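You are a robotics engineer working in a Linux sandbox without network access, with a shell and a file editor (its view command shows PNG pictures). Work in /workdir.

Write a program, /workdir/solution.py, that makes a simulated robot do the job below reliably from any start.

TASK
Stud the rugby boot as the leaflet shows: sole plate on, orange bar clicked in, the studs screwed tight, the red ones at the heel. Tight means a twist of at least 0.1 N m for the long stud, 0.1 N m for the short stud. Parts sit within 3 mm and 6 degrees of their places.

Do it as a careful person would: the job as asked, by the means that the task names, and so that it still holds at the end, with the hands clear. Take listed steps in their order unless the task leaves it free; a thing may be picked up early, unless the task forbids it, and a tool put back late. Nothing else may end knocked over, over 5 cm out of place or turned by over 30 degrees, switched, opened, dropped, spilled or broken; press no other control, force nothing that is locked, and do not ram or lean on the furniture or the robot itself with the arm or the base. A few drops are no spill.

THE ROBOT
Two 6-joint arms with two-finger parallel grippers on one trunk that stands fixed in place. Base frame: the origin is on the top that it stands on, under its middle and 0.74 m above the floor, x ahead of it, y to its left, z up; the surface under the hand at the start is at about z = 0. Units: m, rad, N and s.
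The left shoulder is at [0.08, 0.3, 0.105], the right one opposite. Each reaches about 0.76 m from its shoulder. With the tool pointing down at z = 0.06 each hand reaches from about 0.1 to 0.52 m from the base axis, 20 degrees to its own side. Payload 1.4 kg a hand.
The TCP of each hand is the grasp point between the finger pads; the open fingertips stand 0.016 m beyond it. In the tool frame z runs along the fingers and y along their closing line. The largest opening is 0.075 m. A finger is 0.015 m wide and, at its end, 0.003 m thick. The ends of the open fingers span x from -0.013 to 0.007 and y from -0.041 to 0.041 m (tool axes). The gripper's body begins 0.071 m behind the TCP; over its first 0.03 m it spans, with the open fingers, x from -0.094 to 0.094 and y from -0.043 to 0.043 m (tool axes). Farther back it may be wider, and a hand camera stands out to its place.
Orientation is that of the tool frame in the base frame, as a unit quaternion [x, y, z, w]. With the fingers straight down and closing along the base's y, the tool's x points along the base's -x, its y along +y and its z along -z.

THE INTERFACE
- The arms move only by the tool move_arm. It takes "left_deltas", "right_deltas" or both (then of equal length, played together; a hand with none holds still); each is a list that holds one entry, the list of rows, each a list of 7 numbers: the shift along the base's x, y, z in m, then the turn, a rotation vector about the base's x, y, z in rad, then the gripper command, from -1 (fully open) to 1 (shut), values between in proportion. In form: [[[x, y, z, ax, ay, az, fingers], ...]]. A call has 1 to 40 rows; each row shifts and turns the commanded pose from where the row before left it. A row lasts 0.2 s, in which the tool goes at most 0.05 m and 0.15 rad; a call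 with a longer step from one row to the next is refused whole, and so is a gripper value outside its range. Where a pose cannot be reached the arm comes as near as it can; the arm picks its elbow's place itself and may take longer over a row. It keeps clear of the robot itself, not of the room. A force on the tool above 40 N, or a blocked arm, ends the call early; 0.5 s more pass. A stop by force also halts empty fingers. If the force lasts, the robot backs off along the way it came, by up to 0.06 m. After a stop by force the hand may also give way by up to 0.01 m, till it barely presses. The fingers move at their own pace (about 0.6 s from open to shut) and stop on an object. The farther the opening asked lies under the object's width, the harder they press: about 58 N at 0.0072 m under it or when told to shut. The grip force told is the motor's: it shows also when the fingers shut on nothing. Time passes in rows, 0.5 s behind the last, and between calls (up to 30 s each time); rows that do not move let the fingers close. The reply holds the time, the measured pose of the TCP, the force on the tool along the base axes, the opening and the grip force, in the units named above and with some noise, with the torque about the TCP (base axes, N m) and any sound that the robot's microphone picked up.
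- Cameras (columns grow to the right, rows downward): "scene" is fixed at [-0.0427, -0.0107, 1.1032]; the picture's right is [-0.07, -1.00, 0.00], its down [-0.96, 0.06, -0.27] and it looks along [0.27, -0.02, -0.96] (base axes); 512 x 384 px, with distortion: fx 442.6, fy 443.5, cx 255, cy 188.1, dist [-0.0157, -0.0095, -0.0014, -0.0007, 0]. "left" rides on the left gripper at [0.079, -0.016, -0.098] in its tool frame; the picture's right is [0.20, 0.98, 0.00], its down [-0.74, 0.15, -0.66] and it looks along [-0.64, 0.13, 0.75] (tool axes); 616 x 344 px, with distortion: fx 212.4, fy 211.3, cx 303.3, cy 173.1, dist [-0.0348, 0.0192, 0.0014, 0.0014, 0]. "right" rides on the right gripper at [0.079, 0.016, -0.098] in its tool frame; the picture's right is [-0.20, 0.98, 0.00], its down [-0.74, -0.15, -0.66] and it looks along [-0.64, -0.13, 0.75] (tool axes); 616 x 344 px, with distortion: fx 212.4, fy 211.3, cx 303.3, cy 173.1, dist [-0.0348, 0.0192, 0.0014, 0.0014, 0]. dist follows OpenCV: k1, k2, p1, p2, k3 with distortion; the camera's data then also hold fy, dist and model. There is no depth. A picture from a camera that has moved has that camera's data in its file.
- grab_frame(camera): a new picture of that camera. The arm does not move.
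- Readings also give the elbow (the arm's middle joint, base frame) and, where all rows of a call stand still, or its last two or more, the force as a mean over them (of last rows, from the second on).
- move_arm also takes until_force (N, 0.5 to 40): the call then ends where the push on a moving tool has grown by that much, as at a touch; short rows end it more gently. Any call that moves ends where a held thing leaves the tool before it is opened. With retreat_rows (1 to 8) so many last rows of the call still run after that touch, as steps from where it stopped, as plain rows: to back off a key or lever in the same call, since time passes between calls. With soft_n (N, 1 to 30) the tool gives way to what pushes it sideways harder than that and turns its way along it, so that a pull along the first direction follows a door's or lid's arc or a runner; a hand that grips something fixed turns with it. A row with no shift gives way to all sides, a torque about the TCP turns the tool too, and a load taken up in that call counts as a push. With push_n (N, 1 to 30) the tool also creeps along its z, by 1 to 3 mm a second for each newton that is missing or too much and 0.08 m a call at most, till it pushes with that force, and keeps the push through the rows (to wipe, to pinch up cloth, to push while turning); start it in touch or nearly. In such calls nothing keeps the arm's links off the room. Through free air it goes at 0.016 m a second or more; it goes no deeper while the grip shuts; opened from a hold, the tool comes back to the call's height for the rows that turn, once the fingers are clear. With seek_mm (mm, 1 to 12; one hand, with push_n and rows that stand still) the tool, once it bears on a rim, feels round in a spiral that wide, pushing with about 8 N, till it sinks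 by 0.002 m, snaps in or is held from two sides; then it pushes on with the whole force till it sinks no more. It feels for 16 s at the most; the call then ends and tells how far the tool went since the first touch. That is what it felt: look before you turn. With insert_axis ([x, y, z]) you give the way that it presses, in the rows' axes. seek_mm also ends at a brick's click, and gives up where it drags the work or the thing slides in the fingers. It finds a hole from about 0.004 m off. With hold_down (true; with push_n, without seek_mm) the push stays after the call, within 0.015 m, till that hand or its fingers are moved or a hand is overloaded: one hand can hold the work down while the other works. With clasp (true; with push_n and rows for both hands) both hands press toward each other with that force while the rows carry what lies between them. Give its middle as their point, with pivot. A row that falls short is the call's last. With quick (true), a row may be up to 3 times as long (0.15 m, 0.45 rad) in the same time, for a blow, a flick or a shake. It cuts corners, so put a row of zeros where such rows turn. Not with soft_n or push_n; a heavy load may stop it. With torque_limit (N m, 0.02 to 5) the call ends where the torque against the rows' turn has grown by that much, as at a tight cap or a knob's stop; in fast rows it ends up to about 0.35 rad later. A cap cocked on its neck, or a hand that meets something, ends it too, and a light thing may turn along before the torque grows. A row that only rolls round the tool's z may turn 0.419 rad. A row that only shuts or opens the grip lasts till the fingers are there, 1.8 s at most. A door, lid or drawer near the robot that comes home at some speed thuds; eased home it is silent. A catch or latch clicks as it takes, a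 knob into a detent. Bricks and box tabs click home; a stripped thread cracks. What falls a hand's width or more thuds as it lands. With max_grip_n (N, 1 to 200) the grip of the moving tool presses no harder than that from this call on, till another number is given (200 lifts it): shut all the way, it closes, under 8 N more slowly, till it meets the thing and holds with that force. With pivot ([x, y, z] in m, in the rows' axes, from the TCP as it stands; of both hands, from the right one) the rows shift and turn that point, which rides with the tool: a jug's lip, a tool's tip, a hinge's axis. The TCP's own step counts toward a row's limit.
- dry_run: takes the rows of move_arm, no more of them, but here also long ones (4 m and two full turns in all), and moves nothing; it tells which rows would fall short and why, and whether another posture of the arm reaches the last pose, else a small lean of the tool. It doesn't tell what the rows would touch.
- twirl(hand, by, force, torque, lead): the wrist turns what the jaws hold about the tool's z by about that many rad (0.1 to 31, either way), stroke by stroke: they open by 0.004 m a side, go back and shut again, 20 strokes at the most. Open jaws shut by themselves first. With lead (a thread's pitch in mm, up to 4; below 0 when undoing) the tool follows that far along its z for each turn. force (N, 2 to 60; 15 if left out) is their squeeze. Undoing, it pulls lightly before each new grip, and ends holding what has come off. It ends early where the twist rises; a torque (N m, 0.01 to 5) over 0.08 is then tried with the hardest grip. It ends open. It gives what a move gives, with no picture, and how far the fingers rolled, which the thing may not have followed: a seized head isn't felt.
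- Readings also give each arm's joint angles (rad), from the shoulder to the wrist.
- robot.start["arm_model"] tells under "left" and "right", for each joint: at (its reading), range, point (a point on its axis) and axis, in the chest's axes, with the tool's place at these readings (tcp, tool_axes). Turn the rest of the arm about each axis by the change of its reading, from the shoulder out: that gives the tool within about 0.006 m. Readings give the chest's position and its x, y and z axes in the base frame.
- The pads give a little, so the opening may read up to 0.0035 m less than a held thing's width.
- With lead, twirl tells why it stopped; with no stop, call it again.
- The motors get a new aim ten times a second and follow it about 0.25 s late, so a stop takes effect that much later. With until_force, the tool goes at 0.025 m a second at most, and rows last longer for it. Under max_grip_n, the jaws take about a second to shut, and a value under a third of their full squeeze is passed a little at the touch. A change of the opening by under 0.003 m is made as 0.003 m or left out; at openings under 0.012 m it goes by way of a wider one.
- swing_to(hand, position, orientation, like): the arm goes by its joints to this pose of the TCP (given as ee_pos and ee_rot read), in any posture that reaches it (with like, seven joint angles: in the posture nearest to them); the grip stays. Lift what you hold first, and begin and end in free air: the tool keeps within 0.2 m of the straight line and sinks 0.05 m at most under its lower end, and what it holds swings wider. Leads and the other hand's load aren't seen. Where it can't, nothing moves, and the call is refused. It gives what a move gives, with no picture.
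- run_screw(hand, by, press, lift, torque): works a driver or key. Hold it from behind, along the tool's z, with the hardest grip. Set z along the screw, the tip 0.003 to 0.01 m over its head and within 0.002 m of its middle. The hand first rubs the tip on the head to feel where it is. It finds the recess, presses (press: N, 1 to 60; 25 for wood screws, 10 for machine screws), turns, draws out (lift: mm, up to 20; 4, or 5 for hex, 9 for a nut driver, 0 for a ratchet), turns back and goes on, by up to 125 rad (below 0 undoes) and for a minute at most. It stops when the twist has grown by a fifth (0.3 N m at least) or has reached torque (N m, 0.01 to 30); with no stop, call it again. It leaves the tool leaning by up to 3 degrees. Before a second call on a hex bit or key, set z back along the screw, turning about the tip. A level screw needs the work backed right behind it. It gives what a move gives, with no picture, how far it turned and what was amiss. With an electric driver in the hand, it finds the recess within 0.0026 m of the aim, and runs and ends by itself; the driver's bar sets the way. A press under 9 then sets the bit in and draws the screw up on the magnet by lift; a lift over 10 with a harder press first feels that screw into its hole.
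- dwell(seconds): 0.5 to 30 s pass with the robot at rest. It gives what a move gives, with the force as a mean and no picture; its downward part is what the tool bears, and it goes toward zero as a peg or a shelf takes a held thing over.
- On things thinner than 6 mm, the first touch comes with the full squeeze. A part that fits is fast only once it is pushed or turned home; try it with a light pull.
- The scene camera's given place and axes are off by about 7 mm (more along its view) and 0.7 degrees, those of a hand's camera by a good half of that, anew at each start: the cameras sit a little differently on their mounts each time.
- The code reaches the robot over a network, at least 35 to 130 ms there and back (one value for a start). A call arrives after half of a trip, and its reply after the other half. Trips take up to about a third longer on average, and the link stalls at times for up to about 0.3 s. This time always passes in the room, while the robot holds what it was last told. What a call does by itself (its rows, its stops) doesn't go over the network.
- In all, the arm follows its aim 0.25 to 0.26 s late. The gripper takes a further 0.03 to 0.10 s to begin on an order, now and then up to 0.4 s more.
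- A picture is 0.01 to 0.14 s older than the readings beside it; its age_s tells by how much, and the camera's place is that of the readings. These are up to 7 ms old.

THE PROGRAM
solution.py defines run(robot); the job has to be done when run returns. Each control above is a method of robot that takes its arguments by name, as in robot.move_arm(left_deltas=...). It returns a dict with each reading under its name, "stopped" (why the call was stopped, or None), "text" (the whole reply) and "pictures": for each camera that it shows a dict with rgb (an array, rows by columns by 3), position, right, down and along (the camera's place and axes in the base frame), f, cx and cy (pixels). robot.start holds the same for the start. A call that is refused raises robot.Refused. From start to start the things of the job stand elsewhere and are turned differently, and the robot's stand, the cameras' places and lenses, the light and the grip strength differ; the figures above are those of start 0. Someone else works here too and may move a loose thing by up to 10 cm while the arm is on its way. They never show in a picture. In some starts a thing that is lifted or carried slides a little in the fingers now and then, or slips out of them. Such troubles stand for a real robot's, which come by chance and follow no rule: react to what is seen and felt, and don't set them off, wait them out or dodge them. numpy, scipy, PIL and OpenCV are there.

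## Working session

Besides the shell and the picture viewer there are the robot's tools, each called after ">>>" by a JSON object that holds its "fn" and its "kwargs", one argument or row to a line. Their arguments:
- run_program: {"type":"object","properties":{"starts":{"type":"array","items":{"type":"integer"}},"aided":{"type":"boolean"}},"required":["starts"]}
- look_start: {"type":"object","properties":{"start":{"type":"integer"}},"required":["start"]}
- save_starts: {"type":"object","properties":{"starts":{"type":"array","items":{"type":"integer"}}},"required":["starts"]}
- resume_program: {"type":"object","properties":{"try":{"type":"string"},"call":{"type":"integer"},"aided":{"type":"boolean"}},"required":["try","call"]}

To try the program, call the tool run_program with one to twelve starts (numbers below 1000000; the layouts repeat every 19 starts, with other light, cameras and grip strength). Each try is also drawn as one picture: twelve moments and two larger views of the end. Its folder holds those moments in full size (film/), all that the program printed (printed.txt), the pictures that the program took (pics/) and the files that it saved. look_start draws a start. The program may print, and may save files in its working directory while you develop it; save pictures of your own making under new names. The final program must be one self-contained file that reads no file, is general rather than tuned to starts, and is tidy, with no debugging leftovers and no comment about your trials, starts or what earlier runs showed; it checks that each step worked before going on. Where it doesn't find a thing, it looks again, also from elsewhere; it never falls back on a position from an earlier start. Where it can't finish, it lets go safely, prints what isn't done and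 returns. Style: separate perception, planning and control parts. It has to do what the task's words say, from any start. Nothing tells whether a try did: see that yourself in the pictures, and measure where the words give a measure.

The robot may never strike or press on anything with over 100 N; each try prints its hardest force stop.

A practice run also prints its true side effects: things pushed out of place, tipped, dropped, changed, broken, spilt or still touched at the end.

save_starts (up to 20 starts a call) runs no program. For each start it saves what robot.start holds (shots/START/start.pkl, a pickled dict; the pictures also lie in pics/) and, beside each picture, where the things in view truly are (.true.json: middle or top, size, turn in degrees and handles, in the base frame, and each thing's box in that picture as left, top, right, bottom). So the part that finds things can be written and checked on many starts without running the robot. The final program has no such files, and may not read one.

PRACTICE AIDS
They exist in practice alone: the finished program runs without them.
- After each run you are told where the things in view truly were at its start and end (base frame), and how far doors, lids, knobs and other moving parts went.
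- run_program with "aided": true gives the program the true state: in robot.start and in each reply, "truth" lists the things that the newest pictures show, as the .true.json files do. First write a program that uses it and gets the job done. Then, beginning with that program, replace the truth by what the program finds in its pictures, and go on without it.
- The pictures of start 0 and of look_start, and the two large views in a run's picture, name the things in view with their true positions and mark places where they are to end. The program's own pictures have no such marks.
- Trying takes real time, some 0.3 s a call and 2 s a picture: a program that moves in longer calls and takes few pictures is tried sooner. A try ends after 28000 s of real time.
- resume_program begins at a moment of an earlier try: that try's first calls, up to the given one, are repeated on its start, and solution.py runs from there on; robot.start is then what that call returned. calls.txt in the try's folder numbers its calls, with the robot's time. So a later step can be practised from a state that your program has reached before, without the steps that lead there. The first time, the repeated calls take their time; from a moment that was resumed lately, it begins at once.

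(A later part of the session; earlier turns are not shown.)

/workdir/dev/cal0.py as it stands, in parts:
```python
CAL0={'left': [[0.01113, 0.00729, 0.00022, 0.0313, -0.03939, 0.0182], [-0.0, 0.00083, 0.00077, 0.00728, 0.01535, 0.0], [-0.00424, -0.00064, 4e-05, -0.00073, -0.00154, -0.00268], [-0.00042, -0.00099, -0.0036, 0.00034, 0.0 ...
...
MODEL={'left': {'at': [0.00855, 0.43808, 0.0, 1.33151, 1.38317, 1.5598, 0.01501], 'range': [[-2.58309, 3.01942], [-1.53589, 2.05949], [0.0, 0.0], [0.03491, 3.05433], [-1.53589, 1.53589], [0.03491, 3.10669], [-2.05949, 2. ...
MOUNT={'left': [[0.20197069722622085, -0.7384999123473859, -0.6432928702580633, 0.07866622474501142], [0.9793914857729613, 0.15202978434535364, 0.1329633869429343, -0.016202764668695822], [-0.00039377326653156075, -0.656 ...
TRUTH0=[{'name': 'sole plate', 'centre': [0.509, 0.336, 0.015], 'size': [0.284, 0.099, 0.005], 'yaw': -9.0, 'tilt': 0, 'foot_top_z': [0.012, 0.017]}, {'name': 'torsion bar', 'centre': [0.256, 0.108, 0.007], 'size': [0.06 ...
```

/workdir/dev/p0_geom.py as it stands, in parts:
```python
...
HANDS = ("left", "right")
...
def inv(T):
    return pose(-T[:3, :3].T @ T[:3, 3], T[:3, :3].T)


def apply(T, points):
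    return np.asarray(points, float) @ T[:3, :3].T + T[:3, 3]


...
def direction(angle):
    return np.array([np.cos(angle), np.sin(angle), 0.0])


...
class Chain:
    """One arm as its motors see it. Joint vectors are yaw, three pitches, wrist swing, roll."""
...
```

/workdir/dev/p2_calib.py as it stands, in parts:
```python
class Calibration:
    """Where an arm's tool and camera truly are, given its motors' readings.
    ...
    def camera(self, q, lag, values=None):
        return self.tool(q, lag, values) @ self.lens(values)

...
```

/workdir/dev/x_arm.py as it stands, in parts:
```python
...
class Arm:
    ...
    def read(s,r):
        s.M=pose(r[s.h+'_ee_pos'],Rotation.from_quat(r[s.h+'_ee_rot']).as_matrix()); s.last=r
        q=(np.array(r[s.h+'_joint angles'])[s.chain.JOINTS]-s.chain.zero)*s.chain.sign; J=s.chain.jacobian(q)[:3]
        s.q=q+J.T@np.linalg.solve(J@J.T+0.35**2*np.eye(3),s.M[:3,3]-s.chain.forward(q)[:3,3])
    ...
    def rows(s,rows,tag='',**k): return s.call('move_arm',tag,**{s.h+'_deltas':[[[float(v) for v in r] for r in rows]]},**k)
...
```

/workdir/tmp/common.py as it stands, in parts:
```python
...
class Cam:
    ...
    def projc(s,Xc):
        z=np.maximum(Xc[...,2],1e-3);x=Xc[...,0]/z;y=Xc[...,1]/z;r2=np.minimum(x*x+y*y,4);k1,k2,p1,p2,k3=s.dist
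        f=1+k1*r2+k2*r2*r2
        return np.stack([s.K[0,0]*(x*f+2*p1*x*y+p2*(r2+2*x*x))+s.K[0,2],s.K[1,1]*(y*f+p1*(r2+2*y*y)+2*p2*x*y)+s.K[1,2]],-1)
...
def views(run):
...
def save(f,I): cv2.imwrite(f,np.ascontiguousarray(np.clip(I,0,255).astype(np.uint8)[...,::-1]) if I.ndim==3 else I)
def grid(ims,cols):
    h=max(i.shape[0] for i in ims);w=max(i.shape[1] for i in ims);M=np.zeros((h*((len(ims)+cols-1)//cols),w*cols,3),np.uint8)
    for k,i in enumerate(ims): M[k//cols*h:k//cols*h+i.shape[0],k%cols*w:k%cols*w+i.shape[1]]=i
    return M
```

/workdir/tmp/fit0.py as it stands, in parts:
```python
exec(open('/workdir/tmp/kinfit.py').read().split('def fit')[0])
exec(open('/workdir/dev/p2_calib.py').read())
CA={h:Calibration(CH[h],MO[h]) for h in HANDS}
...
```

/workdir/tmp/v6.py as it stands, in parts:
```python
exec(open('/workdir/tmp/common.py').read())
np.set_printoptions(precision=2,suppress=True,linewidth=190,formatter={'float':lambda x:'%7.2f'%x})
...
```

```bash
cd /workdir && cat dev/x_arm.py mkx tmp/common.py; cat dev/cal0.py | cut -c1-400
```

```text
import pickle,time
np.set_printoptions(precision=4, suppress=True, linewidth=170)
LOG=[]
PINCH=np.array([-0.002,0,0.010])
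def at(point,R,inhand=PINCH): return pose(np.array(point)-R@inhand,R)
def between(A,B,step=0.01,turn=0.06,inhand=PINCH):
    a,b=apply(A,inhand),apply(B,inhand); w=rotvec(B[:3,:3]@A[:3,:3].T); n=int(max(1,np.ceil(norm(b-a)/step),np.ceil(norm(w)/turn)))
    return np.array([at(a+(b-a)*k/n,rot(w*k/n)@A[:3,:3],inhand) for k in range(1,n+1)])
class Arm:
    DEAD=np.array([0.004,0.013,0.013,0.0105,0.011,0.0095])
    def __init__(s,robot,h):
        s.r=robot;s.h=h;st=robot.start
        s.chain=Chain(MODEL[h],np.array([0,0,0.105]))
        s.read(st); s.lead=np.zeros(6); s.lag=np.zeros(6); s.g=-1.
        m=np.array(MOUNT[h]); s.cal=Calibration(s.chain,m); s.cal.values=np.array(CAL0[h])
    def read(s,r):
        s.M=pose(r[s.h+'_ee_pos'],Rotation.from_quat(r[s.h+'_ee_rot']).as_matrix()); s.last=r
        q=(np.array(r[s.h+'_joint angles'])[s.chain.JOINTS]-s.chain.zero)*s.chain.sign; J=s.chain.jacobian(q)[:3]
        s.q=q+J.T@np.linalg.solve(J@J.T+0.35**2*np.eye(3),s.M[:3,3]-s.chain.forward(q)[:3,3])
    @property
    def T(s): return s.cal.tool(s.q,s.lag)
    def shape(s,load=()): return Shape(s.chain,s.cal.mount[:3,3],(1-s.g)/2*0.075,load)
    def call(s,name,tag='',**k):
        r=getattr(s.r,name)(**k); LOG.append((name,tag,k,r))
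        if 'clock' in r: s.read(r)
        return r
    def rows(s,rows,tag='',**k): return s.call('move_arm',tag,**{s.h+'_deltas':[[[float(v) for v in r] for r in rows]]},**k)
    def drive(s,path,rest=1,tag='',free=True,**k):
        assert np.isfinite(path).all() and (s.chain.slack(path)>0.0).all(),('out of reach',path[-1])
        cmd=s.chain.forward(s.q+s.lead); prev=s.q.copy(); lead=s.lead.copy(); rows=[]; lag=s.lag.copy()
        for q in path:
            mv=abs(q-prev)>0.0008; lag=np.where(mv,np.sign(q-prev),lag); lead=np.where(mv,s.DEAD*lag,lead); prev=np.where(mv,q,prev)
            T=s.chain.forward(prev+lead); d=T[:3,3]-cmd[:3,3]; w=rotvec(T[:3,:3]@cmd[:3,:3].T); n=int(max(1,np.ceil(norm(d)/0.048),np.ceil(norm(w)/0.145)))
            rows+=[np.r_[d/n,w/n,s.g]]*n; cmd=T
        rows+=[np.r_[np.zeros(6),s.g]]*rest
        for i in range(0,len(rows),40):
            r=s.rows(rows[i:i+40],tag,**k)
            if r['stopped']: print('  stopped',tag,r['stopped']);break
        s.err=s.q-path[-1]; s.lag=lag; s.lead=lead if free else prev+lead-s.q
        return r
    def follow(s,Ts,**k):
        q=s.cal.motors(Ts); lag=s.lag.copy(); prev=s.cal.motors(s.T); out=[]
        for x in q:
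            lag=np.clip(lag+(x-prev)/0.003,-1,1); prev=x; out.append(x-s.cal.values[2]*lag)
        return s.drive(np.array(out),**k)
    def line(s,T,step=0.01,turn=0.06,**k): return s.follow(between(s.T,T,step,turn),**k)
    def reach(s,T,n=2,step=0.01,tol=0.0005):
        for i in range(n):
            s.line(T,step); e=apply(s.T,PINCH)-apply(T,PINCH); print('  reach',(s.err*1000).round(1),(e*1000).round(1))
            if norm(e)<tol: break
    def travel(s,T,obs,load=()):
        q=s.cal.motors(T); assert s.chain.slack(q)>0.02,('unreachable',q)
        q0=s.q; path=find_path(s.shape(load),q0,q,obs); assert path is not None
        Q=[]
        for c in path: Q+=list(joint_line(q0,c,0.025)); q0=c
        s.drive(np.array(Q),tag='travel'); print('  travel',(s.err*1000).round(1))
    KP=np.array([80,80,80,10,10,10.])
    def push(s,F,point,base,n=3,rest=2,M=0):
        J=s.chain.jacobian(s.q); tau=J.T@np.r_[F,np.cross(s.T[:3,:3]@point,F)+M]
        a=s.chain.forward(s.q+s.lead); aim=base+tau/s.KP; b=s.chain.forward(aim); assert s.chain.slack(aim)>0,aim
        r=s.rows([np.r_[(b[:3,3]-a[:3,3])/n,rotvec(b[:3,:3]@a[:3,:3].T)/n,s.g]]*n+[np.r_[np.zeros(6),s.g]]*rest); s.lead=aim-s.q; return r
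    def grip(s,opening,n=4,**k):
        s.g=float(np.clip(1-2*opening/0.075,-1,1)); r=s.rows([np.r_[np.zeros(6),s.g]]*n,'grip',**k); print('  grip',r[s.h+'_opening'],r[s.h+'_grasp_force']); return r
    def shot(s,tag=''):
        r=s.call('grab_frame',tag,camera=s.h); LOG[-1][3]['state']=(s.q,s.lag,s.T,s.cal.camera(s.q,s.lag)); return r
    def show(s,tag,name=None):
        r=s.last; P=apply(s.T,PINCH); extra=[l for l in r['text'].split('\n') if not l.startswith(('clock','left_','right_','chest','left j','right j','truth'))]
        print(tag,'t',r['clock'],'pinch',(P*1000).round(1),'F',r[s.h+'_wrist_force'],'M',r[s.h+'_wrist_torque'],'op',r[s.h+'_opening'],r['stopped'],extra)
        if name:
            ts=things(r,name)
            if ts: t=min(ts,key=lambda t:norm(np.array(t['centre'])-P)); print('      ',{k:v for k,v in t.items() if k not in('box','size')})
def things(r,name): return [t for t in r.get('truth',[]) if t['name']==name]
def room(st,boot):
    obs=[Box(boot,(-0.16,-0.06,0.04),(0.16,0.06,0.15)),Box(boot,(-0.15,-0.09,0),(0.15,0.06,0.08)),Box(pose(),(-0.1,-0.06,0),(0.07,0.06,1))]
    for t in TRUTH0:
        T=flat_pose(*t['centre'][:2],np.radians(t['yaw'])); sx,sy,sz=t['size']
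        if t['name']=='leaflet':
            obs.append(Box(T@pose((0,-0.0965,0),rot(-0.47*X)),(-0.21,0,0),(0.21,0.1,0.3)))
        else: obs.append(Box(T,(-sx/2,-sy/2,0),(sx/2,sy/2,t['foot_top_z'][1])))
    return obs
HOLES=np.array([(-0.106,0.0212,0),(-0.106,-0.0212,0),(0.035,0.027,0),(0.035,-0.0322,0),(0.094,0.018,0),(0.094,-0.0313,0)])*1.006
def run(robot):
    LOG.append(('start','',{},robot.start))
    try: work(robot,Arm(robot,'left'),Arm(robot,'right'),room(robot.start,flat_pose(0.37,0,-np.pi/2)))
    finally: pickle.dump(LOG,open('log.pkl','wb'))
#!/bin/bash
cd /workdir; cat dev/p0_geom.py dev/p1_plan.py dev/p2_calib.py dev/cal0.py dev/x_arm.py "$@" > solution.py; python -c "import solution"
import pickle,sys,glob,os
exec(open('/workdir/dev/p0_geom.py').read())
np.set_printoptions(precision=4, suppress=True, linewidth=170)
class Cam:
    def __init__(s,p):
        s.rgb=p['rgb']; s.K=np.array([[p['f'],0,p['cx']],[0,p['fy'],p['cy']],[0,0,1]]); s.dist=np.array(p['dist'],float)
        R=np.array([p['right'],p['down'],p['along']]).T; u,_,v=np.linalg.svd(R); s.T=pose(p['position'],u@v)
    def projc(s,Xc):
        z=np.maximum(Xc[...,2],1e-3);x=Xc[...,0]/z;y=Xc[...,1]/z;r2=np.minimum(x*x+y*y,4);k1,k2,p1,p2,k3=s.dist
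        f=1+k1*r2+k2*r2*r2
        return np.stack([s.K[0,0]*(x*f+2*p1*x*y+p2*(r2+2*x*x))+s.K[0,2],s.K[1,1]*(y*f+p1*(r2+2*y*y)+2*p2*x*y)+s.K[1,2]],-1)
    def ortho(s,M,xs,ys,img=None,z=0):
        """M object->camera"""
        u,v=np.meshgrid(xs,ys);P=np.stack([u,v,0*u+z],-1)
        uv=s.projc(apply(M,P)).astype(np.float32)
        return cv2.remap(s.rgb if img is None else img,uv[...,0],uv[...,1],cv2.INTER_CUBIC)
def views(run):
    L=pickle.load(open(f'/workdir/runs/{run}/log.pkl','rb')); out=[]
    for n,tag,k,r in L:
        if 'clock' in r: last=r
        if n=='grab_frame':
            h=k['camera'];c=Cam(r['pictures'][h]);c.h=h;c.tag=tag;c.last=last
            if h!='scene': c.tool=pose(last[h+'_ee_pos'],Rotation.from_quat(last[h+'_ee_rot']).as_matrix())
            out.append(c)
    return L,out
def save(f,I): cv2.imwrite(f,np.ascontiguousarray(np.clip(I,0,255).astype(np.uint8)[...,::-1]) if I.ndim==3 else I)
def grid(ims,cols):
    h=max(i.shape[0] for i in ims);w=max(i.shape[1] for i in ims);M=np.zeros((h*((len(ims)+cols-1)//cols),w*cols,3),np.uint8)
    for k,i in enumerate(ims): M[k//cols*h:k//cols*h+i.shape[0],k%cols*w:k%cols*w+i.shape[1]]=i
    return M
CAL0={'left': [[0.01113, 0.00729, 0.00022, 0.0313, -0.03939, 0.0182], [-0.0, 0.00083, 0.00077, 0.00728, 0.01535, 0.0], [-0.00424, -0.00064, 4e-05, -0.00073, -0.00154, -0.00268], [-0.00042, -0.00099, -0.0036, 0.00034, 0.00228, 0.00097], [0.01061, 0.00183, -0.00243, 0.00041, -0.01944, 0.00023]], 'right': [[-0.00687, -0.00034, -0.00255, 0.03087, 0.02583, -0.00193], [0.0, 0.00076, 0.00117, 0.00822, 0.
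OBJ0={k:np.array(v) for k,v in {'boot': [[-0.001356746691238272, 0.9999990796187844, 0.0, 0.36949577887493434], [-0.9999990796187844, -0.001356746691238272, 0.0, -0.0022222438168556474], [0.0, 0.0, 1.0, 0.1416488787222657], [0.0, 0.0, 0.0, 1.0]], 'plate': [[0.9869232073749562, 0.1611911373020532, 0.0, 0.5110029912165532], [-0.1611911373020532, 0.9869232073749562, 0.0, 0.3382594076122658], [0.0, 0.
MODEL={'left': {'at': [0.00855, 0.43808, 0.0, 1.33151, 1.38317, 1.5598, 0.01501], 'range': [[-2.58309, 3.01942], [-1.53589, 2.05949], [0.0, 0.0], [0.03491, 3.05433], [-1.53589, 1.53589], [0.03491, 3.10669], [-2.05949, 2.05949]], 'point': [[0.06, 0.3, -0.0409], [0.08, 0.2998, 0.0], [0.08, 0.2998, 0.0], [0.192, 0.2989, 0.2391], [0.444, 0.2967, 0.2496], [0.4827, 0.2964, 0.1751], [0.4428, 0.2964, 0.14
MOUNT={'left': [[0.20197069722622085, -0.7384999123473859, -0.6432928702580633, 0.07866622474501142], [0.9793914857729613, 0.15202978434535364, 0.1329633869429343, -0.016202764668695822], [-0.00039377326653156075, -0.6568902679556217, 0.753986087940491, -0.09762866465377897], [0.0, 0.0, 0.0, 1.0]], 'right': [[-0.20373666211118552, -0.7383767276492645, -0.6428772671185041, 0.07860646666305304], [0.
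TRUTH0=[{'name': 'sole plate', 'centre': [0.509, 0.336, 0.015], 'size': [0.284, 0.099, 0.005], 'yaw': -9.0, 'tilt': 0, 'foot_top_z': [0.012, 0.017]}, {'name': 'torsion bar', 'centre': [0.256, 0.108, 0.007], 'size': [0.06, 0.014, 0.014], 'yaw': 61.0, 'tilt': 0, 'foot_top_z': [0.0, 0.014]}, {'name': 'long stud', 'centre': [0.43, -0.173, 0.009], 'size': [0.017, 0.02, 0.028], 'yaw': 2.0, 'tilt': 100, 
```

```bash
cd /workdir && cat dev/x9.py dev/x3.py dev/x4.py dev/x6.py dev/x8.py; cat tmp/mont.py; ls shots/0 shots/0/pics; python - <<'E'
import json
print(json.load(open('shots/0/pics/000_right.true.json')) if 0 else '')
E
```

```text
def work(robot,L,R,obs):
    obs=[o for o,t in zip(obs,[0,0,0]+TRUTH0) if not t or t['name'] not in('sole plate','torsion bar')]
    L.g=1; J=L.chain.jacobian(L.q); L.lead=(J.T@np.r_[0,0,-14,0,0,0])/L.KP
    L.line(shifted(L.T,0.04*Z)); L.travel(pose((0.3,0.4,0.2),tool_axes(0,0.3)),obs)
    S=np.array([0.293,-0.332,0.015]); B=shifted(OBJ0['boot'],0.0014*Z); H=apply(B,HOLES[1])
    A=tool_axes(0.0,0.6)
    R.g=0.0
    R.travel(at(S+0.05*Z,A),obs)
    R.reach(at(S+0.012*Z,A)); R.shot(); R.show('at stud','long stud')
    R.grip(0); R.show('gripped','long stud')
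    inhand=apply(inv(R.T),S); inhand[1]=0; print('inhand',inhand)
    R.reach(at(S+0.06*Z,A),1);R.show('lifted','long stud')
    A=tool_axes(0.95,0.6)
    R.travel(at(H+0.04*Z,A,inhand),obs); R.shot(); R.show('over','long stud'); print('hole',H,apply(R.T,inhand))
    R.reach(at(H+0.010*Z,A,inhand),4); R.shot(); R.show('near','long stud'); print(apply(R.T,inhand))
    R.line(at(H-0.001*Z,A,inhand),0.002,free=False); R.shot(); R.show('down','long stud'); print(apply(R.T,inhand))
def work(robot,L,R,obs):
    R.g=1; R.shot(); t0=time.time()
    inhand=np.array([0.0075,0,0.0208]); H=np.array([0.348,0.1025,0.1445])
    R.grip(0.03); R.line(at(H,tool_axes(1.45,0.6),inhand));R.line(at(H,tool_axes(1.45,0.6),inhand))
    for k in range(45):
        R.g=1; R.rows([[0]*6+[1]]*1)
        r=R.follow(between(at(H,R.T[:3,:3],inhand),at(H,tool_axes(1.45-np.pi/3,0.6),inhand),0.01,0.06,inhand),torque_limit=0.3); R.show('turned','long stud')
        if r['stopped']: break
        H[2]=max(0.1425,H[2]-0.00012)
        R.g=0.3; R.rows([[0]*6+[R.g]]*1)
        R.follow(between(R.T,at(H,tool_axes(1.45,0.6),inhand),0.01,0.12,inhand))
    R.shot(); R.show('end','long stud'); print(time.time()-t0)
def near(r,name,P): return min(things(r,name),key=lambda t:norm(np.array(t['centre'])-P))
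def work(robot,L,R,obs):
    B=OBJ0['boot']; P=OBJ0['plate']; lean=0.35
    TIP=np.array([0.005,0,0.016])
    G=at((-0.0375-0.004,-0.001,-0.0042),tool_axes(0,lean),TIP)   # tool in plate frame
    L.g=1-2*0.065/0.075
    L.travel(shifted(P@G,0.04*Z),obs); L.shot()
    L.reach(P@G,3); L.shot(); L.show('at plate','sole plate')
    L.grip(0); L.show('gripped','sole plate')
    G=inv(P)@L.T; print(G)
    L.reach(shifted(P@G,0.05*Z),1);L.shot();L.show('lifted','sole plate')
    L.line(shifted(P@G,0.17*Z-0.1*X)); 
    Bt=shifted(B,0.001*Z)
    L.line(shifted(Bt@G,0.04*Z),0.02,0.08); L.shot(); L.show('over','sole plate'); print((L.T@inv(G))[:3])
    L.reach(shifted(Bt@G,0.008*Z),3); L.shot(); L.show('near','sole plate'); print((L.T@inv(G))[:3])
def work(robot,L,R,obs):
    B=shifted(OBJ0['boot'],0.0014*Z); L.g=1-2*0.04/0.075
    obs=[o for o,t in zip(obs,[0,0,0]+TRUTH0) if not t or t['name']!='sole plate']
    TIP=np.array([-0.002,0,0.016]); lean=0.35
    BAR=flat_pose(0.256,0.108,np.radians(61-180))
    G=at((0,0,0.0085),tool_axes(0,lean),TIP)
    L.line(shifted(L.T,0.02*Z+0.03*Y))
    L.travel(shifted(BAR@G,0.04*Z),obs); L.shot()
    L.reach(BAR@G,3); L.shot(); L.show('at bar','torsion bar')
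    L.grip(0); L.show('gripped','torsion bar')
    G=inv(BAR)@L.T; G[1,3]=0; print(G)
    L.reach(shifted(BAR@G,0.05*Z),1);L.shot();L.show('lifted','torsion bar')
    SL=B@pose((-0.0382,-0.001,0))
    L.travel(shifted(SL@G,0.035*Z),obs); L.shot(); L.show('over','torsion bar'); print(SL[:3,3])
    L.reach(shifted(SL@G,0.004*Z),4); L.shot(); L.show('near','torsion bar'); print((L.T@inv(G))[:3])
    L.line(shifted(SL@G,-0.008*Z),0.002,free=False); L.shot(); L.show('down','torsion bar'); print((L.T@inv(G))[:3])
def work(robot,L,R,obs):
    B=shifted(OBJ0['boot'],0.0014*Z); L.g=1
    TIP=np.array([0.004,0,0.016]); G=at((0,0,0.010),tool_axes(0.5,0.45),TIP); SL=B@pose((-0.0382,-0.001,0))
    L.reach(shifted(SL@G,0.02*Z),1); L.reach(shifted(SL@G,0.004*Z),3); L.shot(); L.show('near','torsion bar')
    L.line(shifted(SL@G,-0.001*Z),free=False); base=L.q+L.lead; print(L.lead)
    for f in range(2,40,2):
        r=L.push(-f*Z,TIP,base); L.show('push %d'%f,'torsion bar')
        if r['stopped'] or 'click' in r['text']: break
    print({k:v for k,v in r.items() if not k.startswith(('left','right','truth','text'))})
    L.push(0*Z,TIP,base); L.line(shifted(L.T,0.05*Z)); L.shot(); L.show('up','torsion bar')
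import cv2, numpy as np, sys
def mont(files, cols, out, scale=1):
    ims=[cv2.imread(f) for f in files]
    ims=[cv2.resize(i,None,fx=scale,fy=scale,interpolation=cv2.INTER_CUBIC) for i in ims]
    h=max(i.shape[0] for i in ims); w=max(i.shape[1] for i in ims)
    rows=(len(ims)+cols-1)//cols
    M=np.zeros((rows*h,cols*w,3),np.uint8)
    for k,i in enumerate(ims):
        M[(k//cols)*h:(k//cols)*h+i.shape[0],(k%cols)*w:(k%cols)*w+i.shape[1]]=i
        cv2.putText(M,files[k][-32:],((k%cols)*w+3,(k//cols)*h+14),0,0.45,(0,255,255),1)
    cv2.imwrite(out,M)
if __name__=='__main__':
    mont(sys.argv[4:],int(sys.argv[2]),sys.argv[1],float(sys.argv[3]))
shots/0:
pics
start.pkl

shots/0/pics:
000_left.json
000_left.png
000_left.true.json
000_right.json
000_right.png
000_right.true.json
000_scene.json
000_scene.png
000_scene.true.json
```

```bash
cd /workdir && python - <<'E'
import glob,json,pickle,numpy as np
for s in range(19):
    d={}
    for f in sorted(glob.glob(f'shots/{s}/pics/*.true.json')):
        j=json.load(open(f))
        ts=j if isinstance(j,list) else j.get('things',j)
        for t in ts:
            d[(t['name'],tuple(t['centre']))]=t
    st=pickle.load(open(f'shots/{s}/start.pkl','rb'))
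    print(s,'L',st['left_ee_pos'],'R',st['right_ee_pos'])
    print('   ',' | '.join(f"{t['name'][:9]} {t['centre'][0]:.2f},{t['centre'][1]:.2f},{t['centre'][2]:.3f} y{t['yaw']:.0f} t{t['tilt']}" for t in sorted(d.values(),key=lambda t:t['name'])))
E
```

```text
0 L [0.3972, 0.2946, 0.1146] R [0.3978, -0.2945, 0.1222]
    leaflet 0.62,-0.07,0.133 y-104 t0 | long stud 0.43,-0.17,0.009 y2 t100 | long stud 0.29,-0.33,0.022 y-90 t0 | short stu 0.15,-0.09,0.009 y-133 t90 | short stu 0.15,-0.17,0.009 y-71 t90 | short stu 0.43,-0.29,0.009 y61 t90 | short stu 0.48,-0.37,0.009 y-43 t90 | sole plat 0.51,0.34,0.015 y-9 t0 | sole plat 0.51,0.34,0.006 y-9 t0 | stud hold 0.32,-0.28,0.008 y-90 t0 | torsion b 0.26,0.11,0.007 y61 t0
1 L [0.3962, 0.2947, 0.1162] R [0.3977, -0.2951, 0.1219]
    leaflet 0.63,0.03,0.133 y-78 t0 | long stud 0.35,-0.20,0.022 y-77 t0 | long stud 0.18,-0.41,0.009 y-18 t100 | short stu 0.11,-0.12,0.009 y41 t90 | short stu 0.20,-0.31,0.009 y114 t90 | short stu 0.36,-0.26,0.020 y-77 t0 | short stu 0.40,-0.38,0.009 y-26 t90 | sole plat 0.28,0.27,0.015 y-19 t0 | sole plat 0.28,0.27,0.006 y-19 t0 | stud hold 0.34,-0.26,0.008 y-77 t0 | torsion b 0.21,0.14,0.007 y169 t0
2 L [0.3978, 0.2936, 0.1146] R [0.3979, -0.2948, 0.1221]
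    leaflet 0.38,-0.40,0.133 y-179 t0 | long stud 0.29,-0.16,0.009 y162 t100 | long stud 0.07,0.11,0.009 y52 t100 | short stu 0.27,0.18,0.009 y69 t106 | short stu 0.20,0.12,0.020 y-153 t0 | short stu 0.23,-0.15,0.009 y-15 t90 | short stu 0.07,-0.04,0.009 y-123 t90 | sole plat 0.73,-0.16,0.015 y-112 t0 | sole plat 0.74,-0.16,0.006 y-112 t0 | stud hold 0.21,0.09,0.008 y-153 t0 | torsion b 0.49,0.12,0.007 y-107 t0
3 L [0.3981, 0.2944, 0.1165] R [0.3979, -0.2955, 0.1221]
    leaflet 0.67,0.04,0.133 y-93 t0 | long stud 0.41,-0.23,0.022 y-98 t0 | long stud 0.22,-0.20,0.009 y78 t100 | short stu 0.12,0.03,0.009 y-153 t90 | short stu 0.22,-0.14,0.009 y-124 t90 | short stu 0.40,-0.28,0.020 y-98 t0 | short stu 0.39,-0.33,0.020 y-98 t0 | sole plat 0.33,0.36,0.015 y-4 t0 | sole plat 0.33,0.37,0.006 y-4 t0 | stud hold 0.38,-0.28,0.008 y-98 t0 | torsion b 0.28,0.24,0.007 y114 t0
4 L [0.3973, 0.2944, 0.1142] R [0.3984, -0.2953, 0.122]
    leaflet 0.62,-0.07,0.133 y-82 t0 | long stud 0.35,-0.23,0.022 y-90 t0 | long stud 0.41,-0.41,0.009 y54 t100 | short stu 0.25,-0.15,0.009 y37 t90 | short stu 0.14,-0.21,0.009 y21 t90 | short stu 0.46,-0.23,0.009 y16 t90 | short stu 0.46,-0.35,0.009 y-174 t90 | sole plat 0.29,0.35,0.015 y16 t0 | sole plat 0.29,0.36,0.006 y16 t0 | stud hold 0.32,-0.28,0.008 y-90 t0 | torsion b 0.20,0.11,0.007 y24 t0
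5 L [0.3973, 0.2946, 0.1146] R [0.3979, -0.2949, 0.122]
    leaflet 0.56,-0.02,0.133 y-101 t0 | long stud 0.34,-0.14,0.009 y94 t100 | long stud 0.13,-0.23,0.009 y115 t104 | short stu 0.21,-0.16,0.020 y-116 t0 | short stu 0.18,-0.21,0.020 y-116 t0 | short stu 0.39,-0.30,0.009 y180 t90 | short stu 0.44,-0.31,0.009 y39 t90 | sole plat 0.41,0.41,0.015 y-26 t0 | sole plat 0.41,0.41,0.006 y-26 t0 | stud hold 0.21,-0.22,0.008 y-116 t0 | torsion b 0.28,0.24,0.007 y-178 t0
6 L [0.3975, 0.2941, 0.1146] R [0.3988, -0.2952, 0.1219]
    leaflet 0.72,-0.01,0.133 y-84 t0 | long stud 0.35,-0.23,0.022 y-90 t0 | long stud 0.15,-0.29,0.009 y-117 t100 | short stu 0.25,-0.11,0.009 y-77 t90 | short stu 0.44,-0.24,0.009 y122 t90 | short stu 0.47,-0.42,0.009 y-108 t90 | sole plat 0.35,0.27,0.015 y0 t0 | sole plat 0.35,0.27,0.006 y0 t0 | stud hold 0.32,-0.28,0.008 y-90 t0 | torsion b 0.29,0.18,0.007 y-26 t0
7 L [0.4373, 0.2853, 0.1527] R [0.3975, -0.2943, 0.123]
    leaflet 0.55,-0.04,0.133 y-138 t0 | long stud 0.17,-0.10,0.009 y126 t100 | short stu 0.22,0.14,0.009 y73 t90 | short stu 0.17,0.11,0.009 y-176 t90 | short stu 0.26,-0.05,0.009 y-148 t90 | short stu 0.16,-0.22,0.009 y-43 t90 | sole plat 0.51,0.45,0.015 y-15 t0 | sole plat 0.51,0.46,0.006 y-15 t0 | stud hold 0.17,0.00,0.008 y-135 t0 | torsion b 0.38,0.37,0.007 y158 t0
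8 L [0.3976, 0.294, 0.1179] R [0.3062, -0.2954, 0.1248]
    leaflet 0.55,-0.07,0.133 y-111 t0 | long stud 0.35,-0.22,0.009 y-33 t100 | long stud 0.24,-0.47,0.009 y0 t100 | short stu 0.18,-0.11,0.009 y-77 t90 | short stu 0.22,-0.18,0.009 y-65 t90 | short stu 0.43,-0.34,0.009 y-63 t90 | short stu 0.32,-0.47,0.009 y19 t90 | sole plat 0.30,0.27,0.015 y1 t0 | sole plat 0.30,0.27,0.006 y1 t0 | stud hold 0.27,-0.33,0.008 y-90 t0 | torsion b 0.22,0.02,0.007 y64 t0
9 L [0.398, 0.2941, 0.1078] R [0.3977, -0.2943, 0.1214]
    leaflet 0.73,0.13,0.133 y-92 t0 | long stud 0.54,-0.19,0.009 y-54 t100 | long stud 0.20,-0.25,0.009 y99 t100 | short stu 0.29,-0.23,0.020 y-90 t0 | short stu 0.35,-0.23,0.020 y-90 t0 | short stu 0.45,-0.30,0.009 y2 t90 | sole plat 0.29,0.40,0.015 y-7 t0 | sole plat 0.29,0.41,0.006 y-7 t0 | stud hold 0.32,-0.23,0.008 y-90 t0 | torsion b 0.32,0.23,0.007 y96 t0
10 L [0.3979, 0.2951, 0.1145] R [0.3976, -0.2953, 0.1221]
    leaflet 0.65,-0.04,0.133 y-78 t0 | long stud 0.25,-0.07,0.009 y122 t100 | long stud 0.41,-0.44,0.009 y85 t100 | short stu 0.20,-0.11,0.009 y-66 t90 | short stu 0.16,-0.20,0.009 y-120 t90 | short stu 0.35,-0.28,0.020 y-90 t0 | short stu 0.49,-0.34,0.009 y71 t90 | sole plat 0.42,0.36,0.015 y28 t0 | sole plat 0.42,0.37,0.006 y28 t0 | stud hold 0.32,-0.28,0.008 y-90 t0
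11 L [0.3974, 0.2954, 0.1131] R [0.3976, -0.2954, 0.1221]
    leaflet 0.71,-0.01,0.133 y-82 t0 | long stud 0.42,-0.09,0.009 y114 t100 | long stud 0.36,-0.16,0.009 y84 t100 | short stu 0.23,-0.09,0.020 y-124 t0 | short stu 0.20,-0.13,0.020 y-124 t0 | short stu 0.54,-0.06,0.009 y-59 t90 | short stu 0.47,-0.24,0.009 y115 t90 | sole plat 0.26,0.44,0.015 y-21 t0 | sole plat 0.26,0.45,0.006 y-21 t0 | stud hold 0.23,-0.15,0.008 y-124 t0 | torsion b 0.29,0.23,0.007 y-121 t0
12 L [0.3982, 0.2949, 0.1138] R [0.3977, -0.2947, 0.1216]
    leaflet 0.66,-0.08,0.133 y-98 t0 | long stud 0.47,-0.27,0.009 y-88 t100 | long stud 0.31,-0.37,0.009 y95 t100 | short stu 0.21,-0.15,0.020 y-73 t0 | short stu 0.36,-0.25,0.009 y166 t90 | short stu 0.41,-0.28,0.009 y134 t90 | short stu 0.47,-0.31,0.009 y135 t90 | sole plat 0.28,0.28,0.015 y-20 t0 | sole plat 0.28,0.28,0.006 y-20 t0 | stud hold 0.26,-0.20,0.008 y-73 t0 | torsion b 0.29,0.00,0.007 y143 t0
13 L [0.3973, 0.295, 0.1146] R [0.3985, -0.2943, 0.1219]
    leaflet 0.60,-0.12,0.133 y-77 t0 | long stud 0.42,-0.17,0.009 y179 t100 | long stud 0.21,-0.27,0.009 y72 t100 | short stu 0.25,-0.10,0.009 y-170 t90 | short stu 0.41,-0.27,0.009 y143 t90 | short stu 0.41,-0.38,0.009 y-174 t90 | sole plat 0.47,0.34,0.015 y13 t0 | sole plat 0.47,0.35,0.006 y13 t0 | stud hold 0.32,-0.28,0.008 y-90 t0 | torsion b 0.43,0.22,0.007 y162 t0
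14 L [0.3974, 0.2941, 0.1219] R [0.3989, -0.2942, 0.1232]
    leaflet 0.67,-0.16,0.133 y-88 t0 | long stud 0.46,-0.28,0.009 y-174 t100 | long stud 0.29,-0.43,0.022 y-81 t0 | short stu 0.24,-0.24,0.009 y-180 t90 | short stu 0.28,-0.38,0.020 y-81 t0 | short stu 0.40,-0.35,0.009 y7 t90 | short stu 0.51,-0.36,0.009 y-31 t90 | sole plat 0.41,0.27,0.015 y23 t0 | sole plat 0.41,0.27,0.006 y23 t0 | stud hold 0.31,-0.37,0.008 y-81 t0 | torsion b 0.15,0.08,0.007 y-60 t0
15 L [0.397, 0.294, 0.1145] R [0.3981, -0.2948, 0.1221]
    leaflet 0.72,0.03,0.133 y-86 t0 | long stud 0.44,-0.05,0.009 y-55 t100 | long stud 0.19,-0.23,0.009 y-147 t100 | short stu 0.35,-0.08,0.009 y123 t90 | short stu 0.30,-0.10,0.009 y105 t90 | short stu 0.33,-0.21,0.020 y-74 t0 | short stu 0.34,-0.26,0.020 y-74 t0 | sole plat 0.46,0.46,0.015 y-4 t0 | sole plat 0.46,0.46,0.006 y-4 t0 | stud hold 0.30,-0.22,0.008 y-74 t0 | torsion b 0.22,0.15,0.007 y23 t0
16 L [0.3983, 0.2942, 0.1128] R [0.2219, -0.5072, 0.1225]
    leaflet 0.65,-0.06,0.133 y-97 t0 | long stud 0.46,-0.18,0.009 y25 t100 | long stud 0.15,-0.37,0.009 y-63 t100 | short stu 0.19,-0.15,0.009 y12 t90 | short stu 0.26,-0.29,0.010 y124 t112 | short stu 0.52,-0.32,0.009 y-65 t90 | short stu 0.34,-0.46,0.009 y55 t90 | sole plat 0.39,0.28,0.015 y-19 t0 | sole plat 0.39,0.28,0.006 y-19 t0 | stud hold 0.32,-0.33,0.008 y-90 t0 | torsion b 0.19,-0.03,0.007 y-91 t0
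17 L [0.3974, 0.2943, 0.1143] R [0.3971, -0.2951, 0.1223]
    leaflet 0.60,0.05,0.133 y-83 t0 | long stud 0.41,-0.10,0.009 y89 t100 | long stud 0.13,-0.26,0.009 y-43 t100 | short stu 0.21,-0.10,0.009 y50 t90 | short stu 0.31,-0.14,0.009 y-7 t90 | short stu 0.30,-0.27,0.020 y-90 t0 | short stu 0.30,-0.32,0.020 y-90 t0 | sole plat 0.26,0.41,0.015 y14 t0 | sole plat 0.26,0.42,0.006 y14 t0 | stud hold 0.28,-0.27,0.008 y-90 t0 | torsion b 0.08,0.12,0.007 y-89 t0
18 L [0.3953, 0.2942, 0.1182] R [0.3981, -0.2956, 0.1216]
    leaflet 0.64,-0.06,0.133 y-101 t0 | long stud 0.47,-0.18,0.009 y47 t100 | long stud 0.34,-0.42,0.009 y53 t100 | short stu 0.29,-0.23,0.020 y-90 t0 | short stu 0.09,-0.13,0.009 y-49 t90 | short stu 0.45,-0.32,0.009 y58 t90 | short stu 0.44,-0.26,0.009 y-156 t90 | sole plat 0.41,0.37,0.015 y5 t0 | sole plat 0.41,0.37,0.006 y5 t0 | stud hold 0.32,-0.28,0.008 y-90 t0 | torsion b 0.33,0.19,0.007 y-168 t0
```

```bash
cd /workdir && python tmp/mont.py tmp/a.png 3 1 shots/0/pics/000_scene.png shots/0/pics/000_left.png shots/0/pics/000_right.png shots/2/pics/000_scene.png shots/2/pics/000_left.png shots/2/pics/000_right.png shots/7/pics/000_scene.png shots/7/pics/000_left.png shots/7/pics/000_right.png; ls runs/005_start0 runs/005_start0/pics | head -20; ls runs/009_start0/pics runs/016_start0/pics runs/012_start0/pics
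```

```text
runs/005_start0:
calls.txt
film
film.png
log.pkl
pics
printed.txt
solution.py

runs/005_start0/pics:
000_left.json
000_left.png
000_right.json
000_right.png
000_scene.json
000_scene.png
005_left.json
005_left.png
008_left.json
008_left.png
runs/009_start0/pics:
000_left.json
000_left.png
000_right.json
000_right.png
000_scene.json
000_scene.png
005_right.json
005_right.png
010_right.json
010_right.png
014_right.json
014_right.png
017_right.json
017_right.png

runs/012_start0/pics:
019_left.json
019_left.png
022_left.json
022_left.png
025_left.json
025_left.png

runs/016_start0/pics:
098_right.json
098_right.png
103_right.json
103_right.png
108_right.json
108_right.png
110_right.json
110_right.png
```

View /workdir/tmp/a.png

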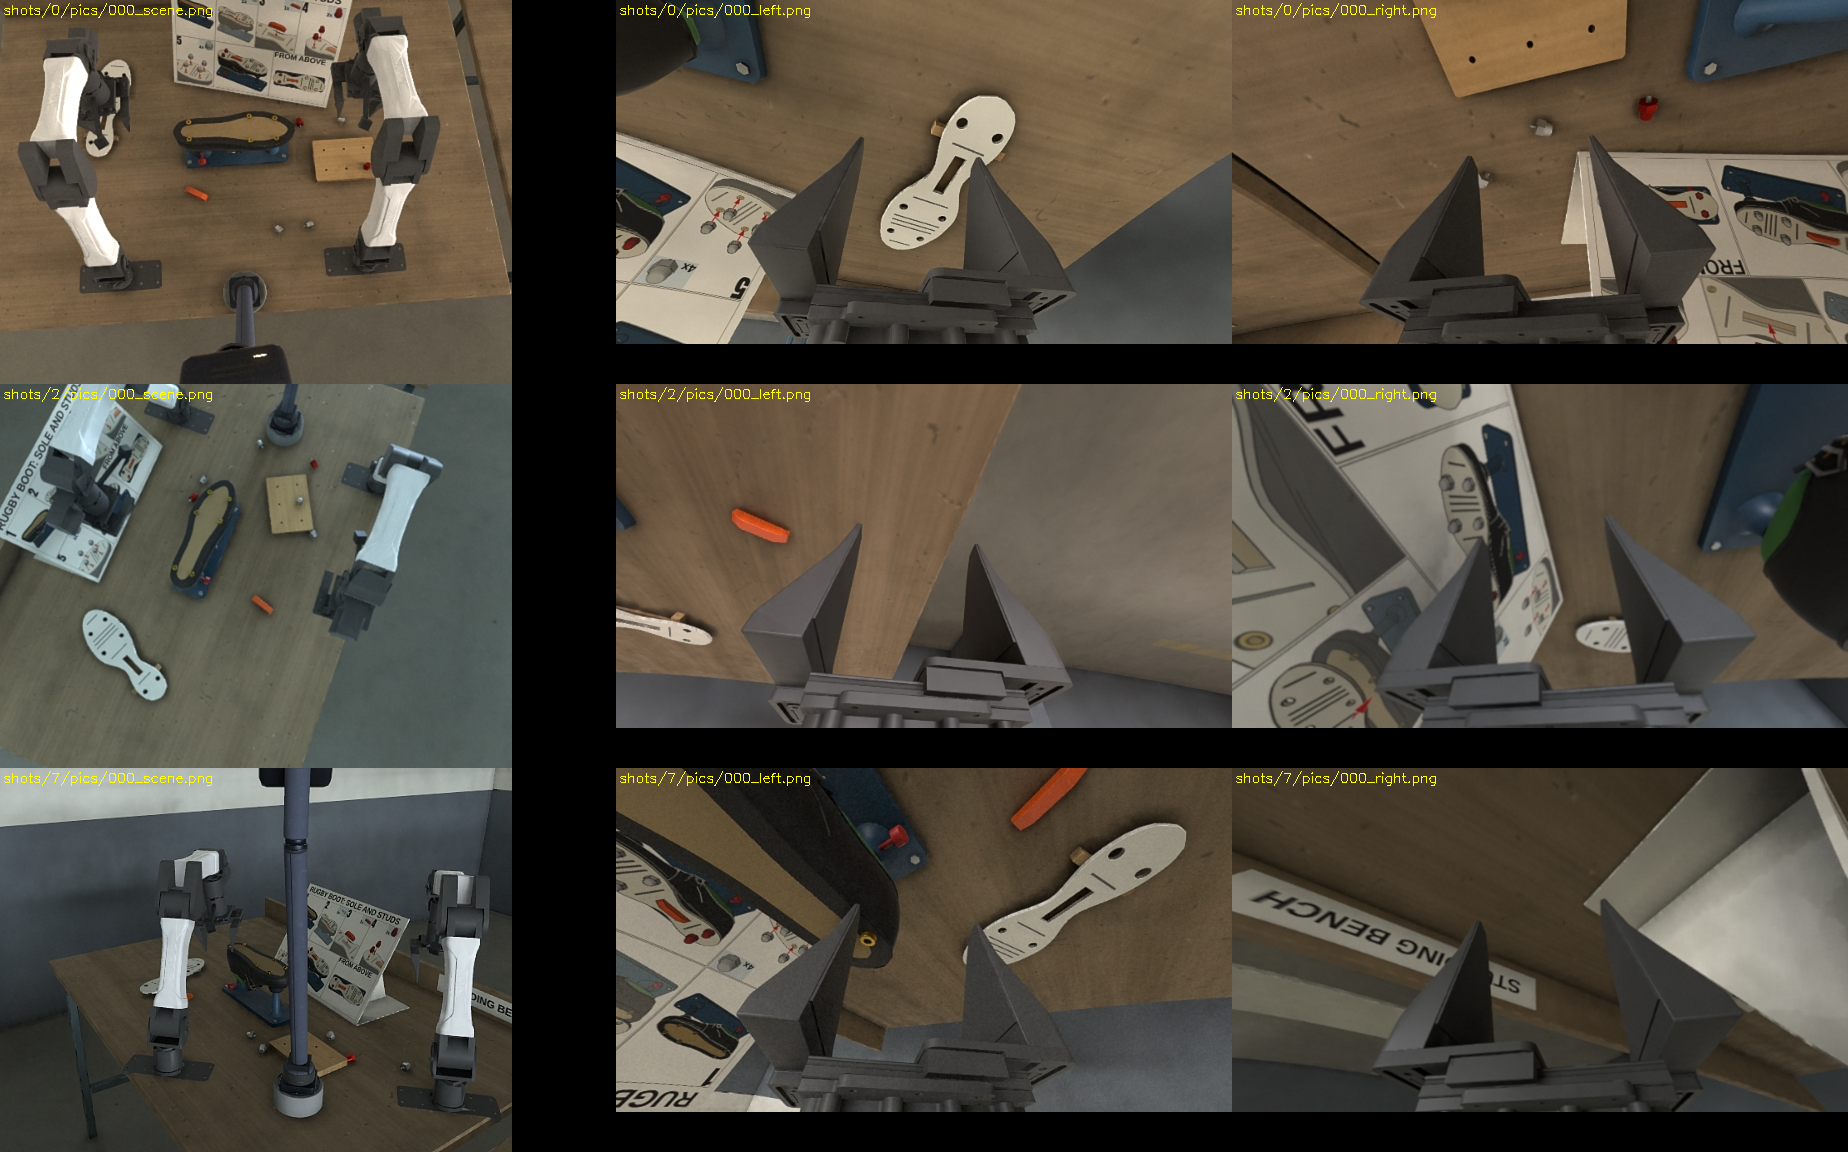

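```bash
cd /workdir && sed -n '80,115p' runs/016_start0/calls.txt | cut -c1-150; cat runs/016_start0/printed.txt | cut -c1-250 | head -40; cat tmp/crop.py
```

```text
80 141.0 s move_arm
81 141.9 s move_arm
82 142.0 s grab_frame
83 143.8 s move_arm
84 143.8 s grab_frame
  travel [ 4.3  7.  -0.2  3.1 -1.5 -1.5]
  travel [ 2.  -1.  -2.8  5.4 -1.6 -4.9]
  reach [ 2.6  7.  -0.   3.4 -0.9  1.9] [-1.2  0.6 -1.8]
  reach [ -9.  -14.6   3.4  -5.    7.4   0.8] [ 1.1 -1.1  2.4]
at stud t 126.2 pinch [ 294.1 -333.1   29.4] F [4.4, 1.6, 2.2] M [-0.05, 0.14, -0.03] op 0.0381 None []
       {'name': 'long stud', 'centre': [0.293, -0.332, 0.022], 'yaw': -90.0, 'tilt': 0, 'foot_top_z': [0.008, 0.036]}
  grip 0.0156 57.9
gripped t 127.9 pinch [ 294.5 -332.7   29.3] F [3.3, 0.1, 3.1] M [0.0, 0.16, 0.05] op 0.0156 None []
       {'name': 'long stud', 'centre': [0.293, -0.332, 0.022], 'yaw': -90.0, 'tilt': 0, 'foot_top_z': [0.008, 0.036]}
inhand [0.0075 0.     0.0208]
  reach [ 0.1 -0.3  5.1 -5.6 -2.5 -1.1] [-0.  -0.4 -1.2]
lifted t 129.6 pinch [ 293.  -332.4   73.8] F [-0.9, -1.9, -3.9] M [0.02, -0.12, 0.1] op 0.0156 None []
       {'name': 'long stud', 'centre': [0.291, -0.331, 0.067], 'yaw': -90.0, 'tilt': 1, 'foot_top_z': [0.052, 0.081]}
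  travel [  2.4   5.6 -20.9  18.7  -1.6   5.2]
over t 137.4 pinch [349.7 104.5 199.9] F [-5.1, -8.7, -6.1] M [0.06, -0.03, 0.1] op 0.0156 None []
       {'name': 'long stud', 'centre': [0.348, 0.105, 0.193], 'yaw': -35.0, 'tilt': 1, 'foot_top_z': [0.179, 0.207]}
hole [0.3483 0.1044 0.143 ] [0.3487 0.103  0.1856]
  reach [-1.1  8.6 -2.6  0.2 -0.7  5.5] [ 1.3  0.3 -3.2]
  reach [-0.8  6.9 -0.4 -1.7 -2.7 -1.5] [ 1.2  0.3 -3. ]
  reach [-1.   3.3  4.4 -2.7  2.7 -2.3] [ 0.3  0.3 -2.7]
  reach [-0.6  3.4 -2.4  6.3 -1.8  0.3] [-0.1 -0.9 -1.4]
near t 141.9 pinch [349.2 105.  165.9] F [-0.3, 0.0, -4.7] M [0.1, -0.01, -0.03] op 0.0159 None []
       {'name': 'long stud', 'centre': [0.349, 0.106, 0.158], 'yaw': -35.0, 'tilt': 5, 'foot_top_z': [0.143, 0.172]}
[0.3481 0.1035 0.1516]
down t 143.8 pinch [348.7 103.9 162.5] F [7.2, 7.7, 5.6] M [-0.2, 0.1, 0.1] op 0.0156 None []
       {'name': 'long stud', 'centre': [0.348, 0.105, 0.155], 'yaw': -35.0, 'tilt': 0, 'foot_top_z': [0.141, 0.169]}
[0.3478 0.1025 0.1482]
import cv2,numpy as np,sys
def crops(specs,out,cols=3,size=600):
    ims=[]
    for f,x,y,r in specs:
        I=cv2.imread(f) if isinstance(f,str) else f
        s=size/(2*r)
        M=np.array([[s,0,size/2-s*x],[0,s,size/2-s*y]])
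        ims.append(cv2.warpAffine(I,M,(size,size),flags=cv2.INTER_CUBIC))
    while len(ims)%cols: ims.append(ims[0]*0)
    cv2.imwrite(out,np.vstack([np.hstack(ims[i:i+cols]) for i in range(0,len(ims),cols)]))
```

```bash
cd /workdir && cat > tmp/s1.py <<'E'
exec(open('/workdir/tmp/common.py').read())
exec(open('/workdir/dev/p2_calib.py').read()); exec(open('/workdir/dev/cal0.py').read())
L,V=views('005_start0')
ims=[]
cal={h:Calibration(Chain(MODEL[h],np.array([0,0,0.105])),np.array(MOUNT[h])) for h in HANDS}
for h in HANDS: cal[h].values=np.array(CAL0[h])
for t in TRUTH0:
    if 'stud' not in t['name'] or 'holder' in t['name']: continue
    c=np.array(t['centre']); rows=[]
    for v in V:
        if v.h=='scene': continue
        ch=cal[v.h].chain; q=(np.array(v.last[v.h+'_joint angles'])[ch.JOINTS]-ch.zero)*ch.sign
        C=cal[v.h].camera(q,0); p=apply(inv(C),c); u=v.projc(p)
        if p[2]>0 and 30<u[0]<586 and 25<u[1]<220: rows.append((p[2],v,C,u))
    rows.sort(key=lambda r:r[0]); print(t['name'],t['centre'],t['yaw'],len(rows))
    for d,v,C,u in (rows[:14:2]+[rows[-1]]*7)[:7]:
        I=cv2.getRectSubPix(v.rgb,(48,48),tuple(map(float,u))); I=cv2.resize(I,None,fx=4,fy=4,interpolation=cv2.INTER_CUBIC)
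        e=(v.projc(apply(inv(C),c+0.025*direction(np.radians(t['yaw']))))-u)*4+96
        cv2.circle(I,tuple(int(x) for x in e),3,(0,255,0),-1); cv2.putText(I,'%.2f'%d,(2,14),0,0.5,(255,255,0)); ims.append(I)
save('tmp/a.png',grid(ims,7))
E
python tmp/s1.py
```

```text
long stud [0.43, -0.173, 0.009] 2.0 44
long stud [0.293, -0.332, 0.022] -90.0 27
short stud [0.152, -0.091, 0.009] -133.0 20
short stud [0.154, -0.168, 0.009] -71.0 15
short stud [0.428, -0.287, 0.009] 61.0 34
short stud [0.482, -0.372, 0.009] -43.0 23
```

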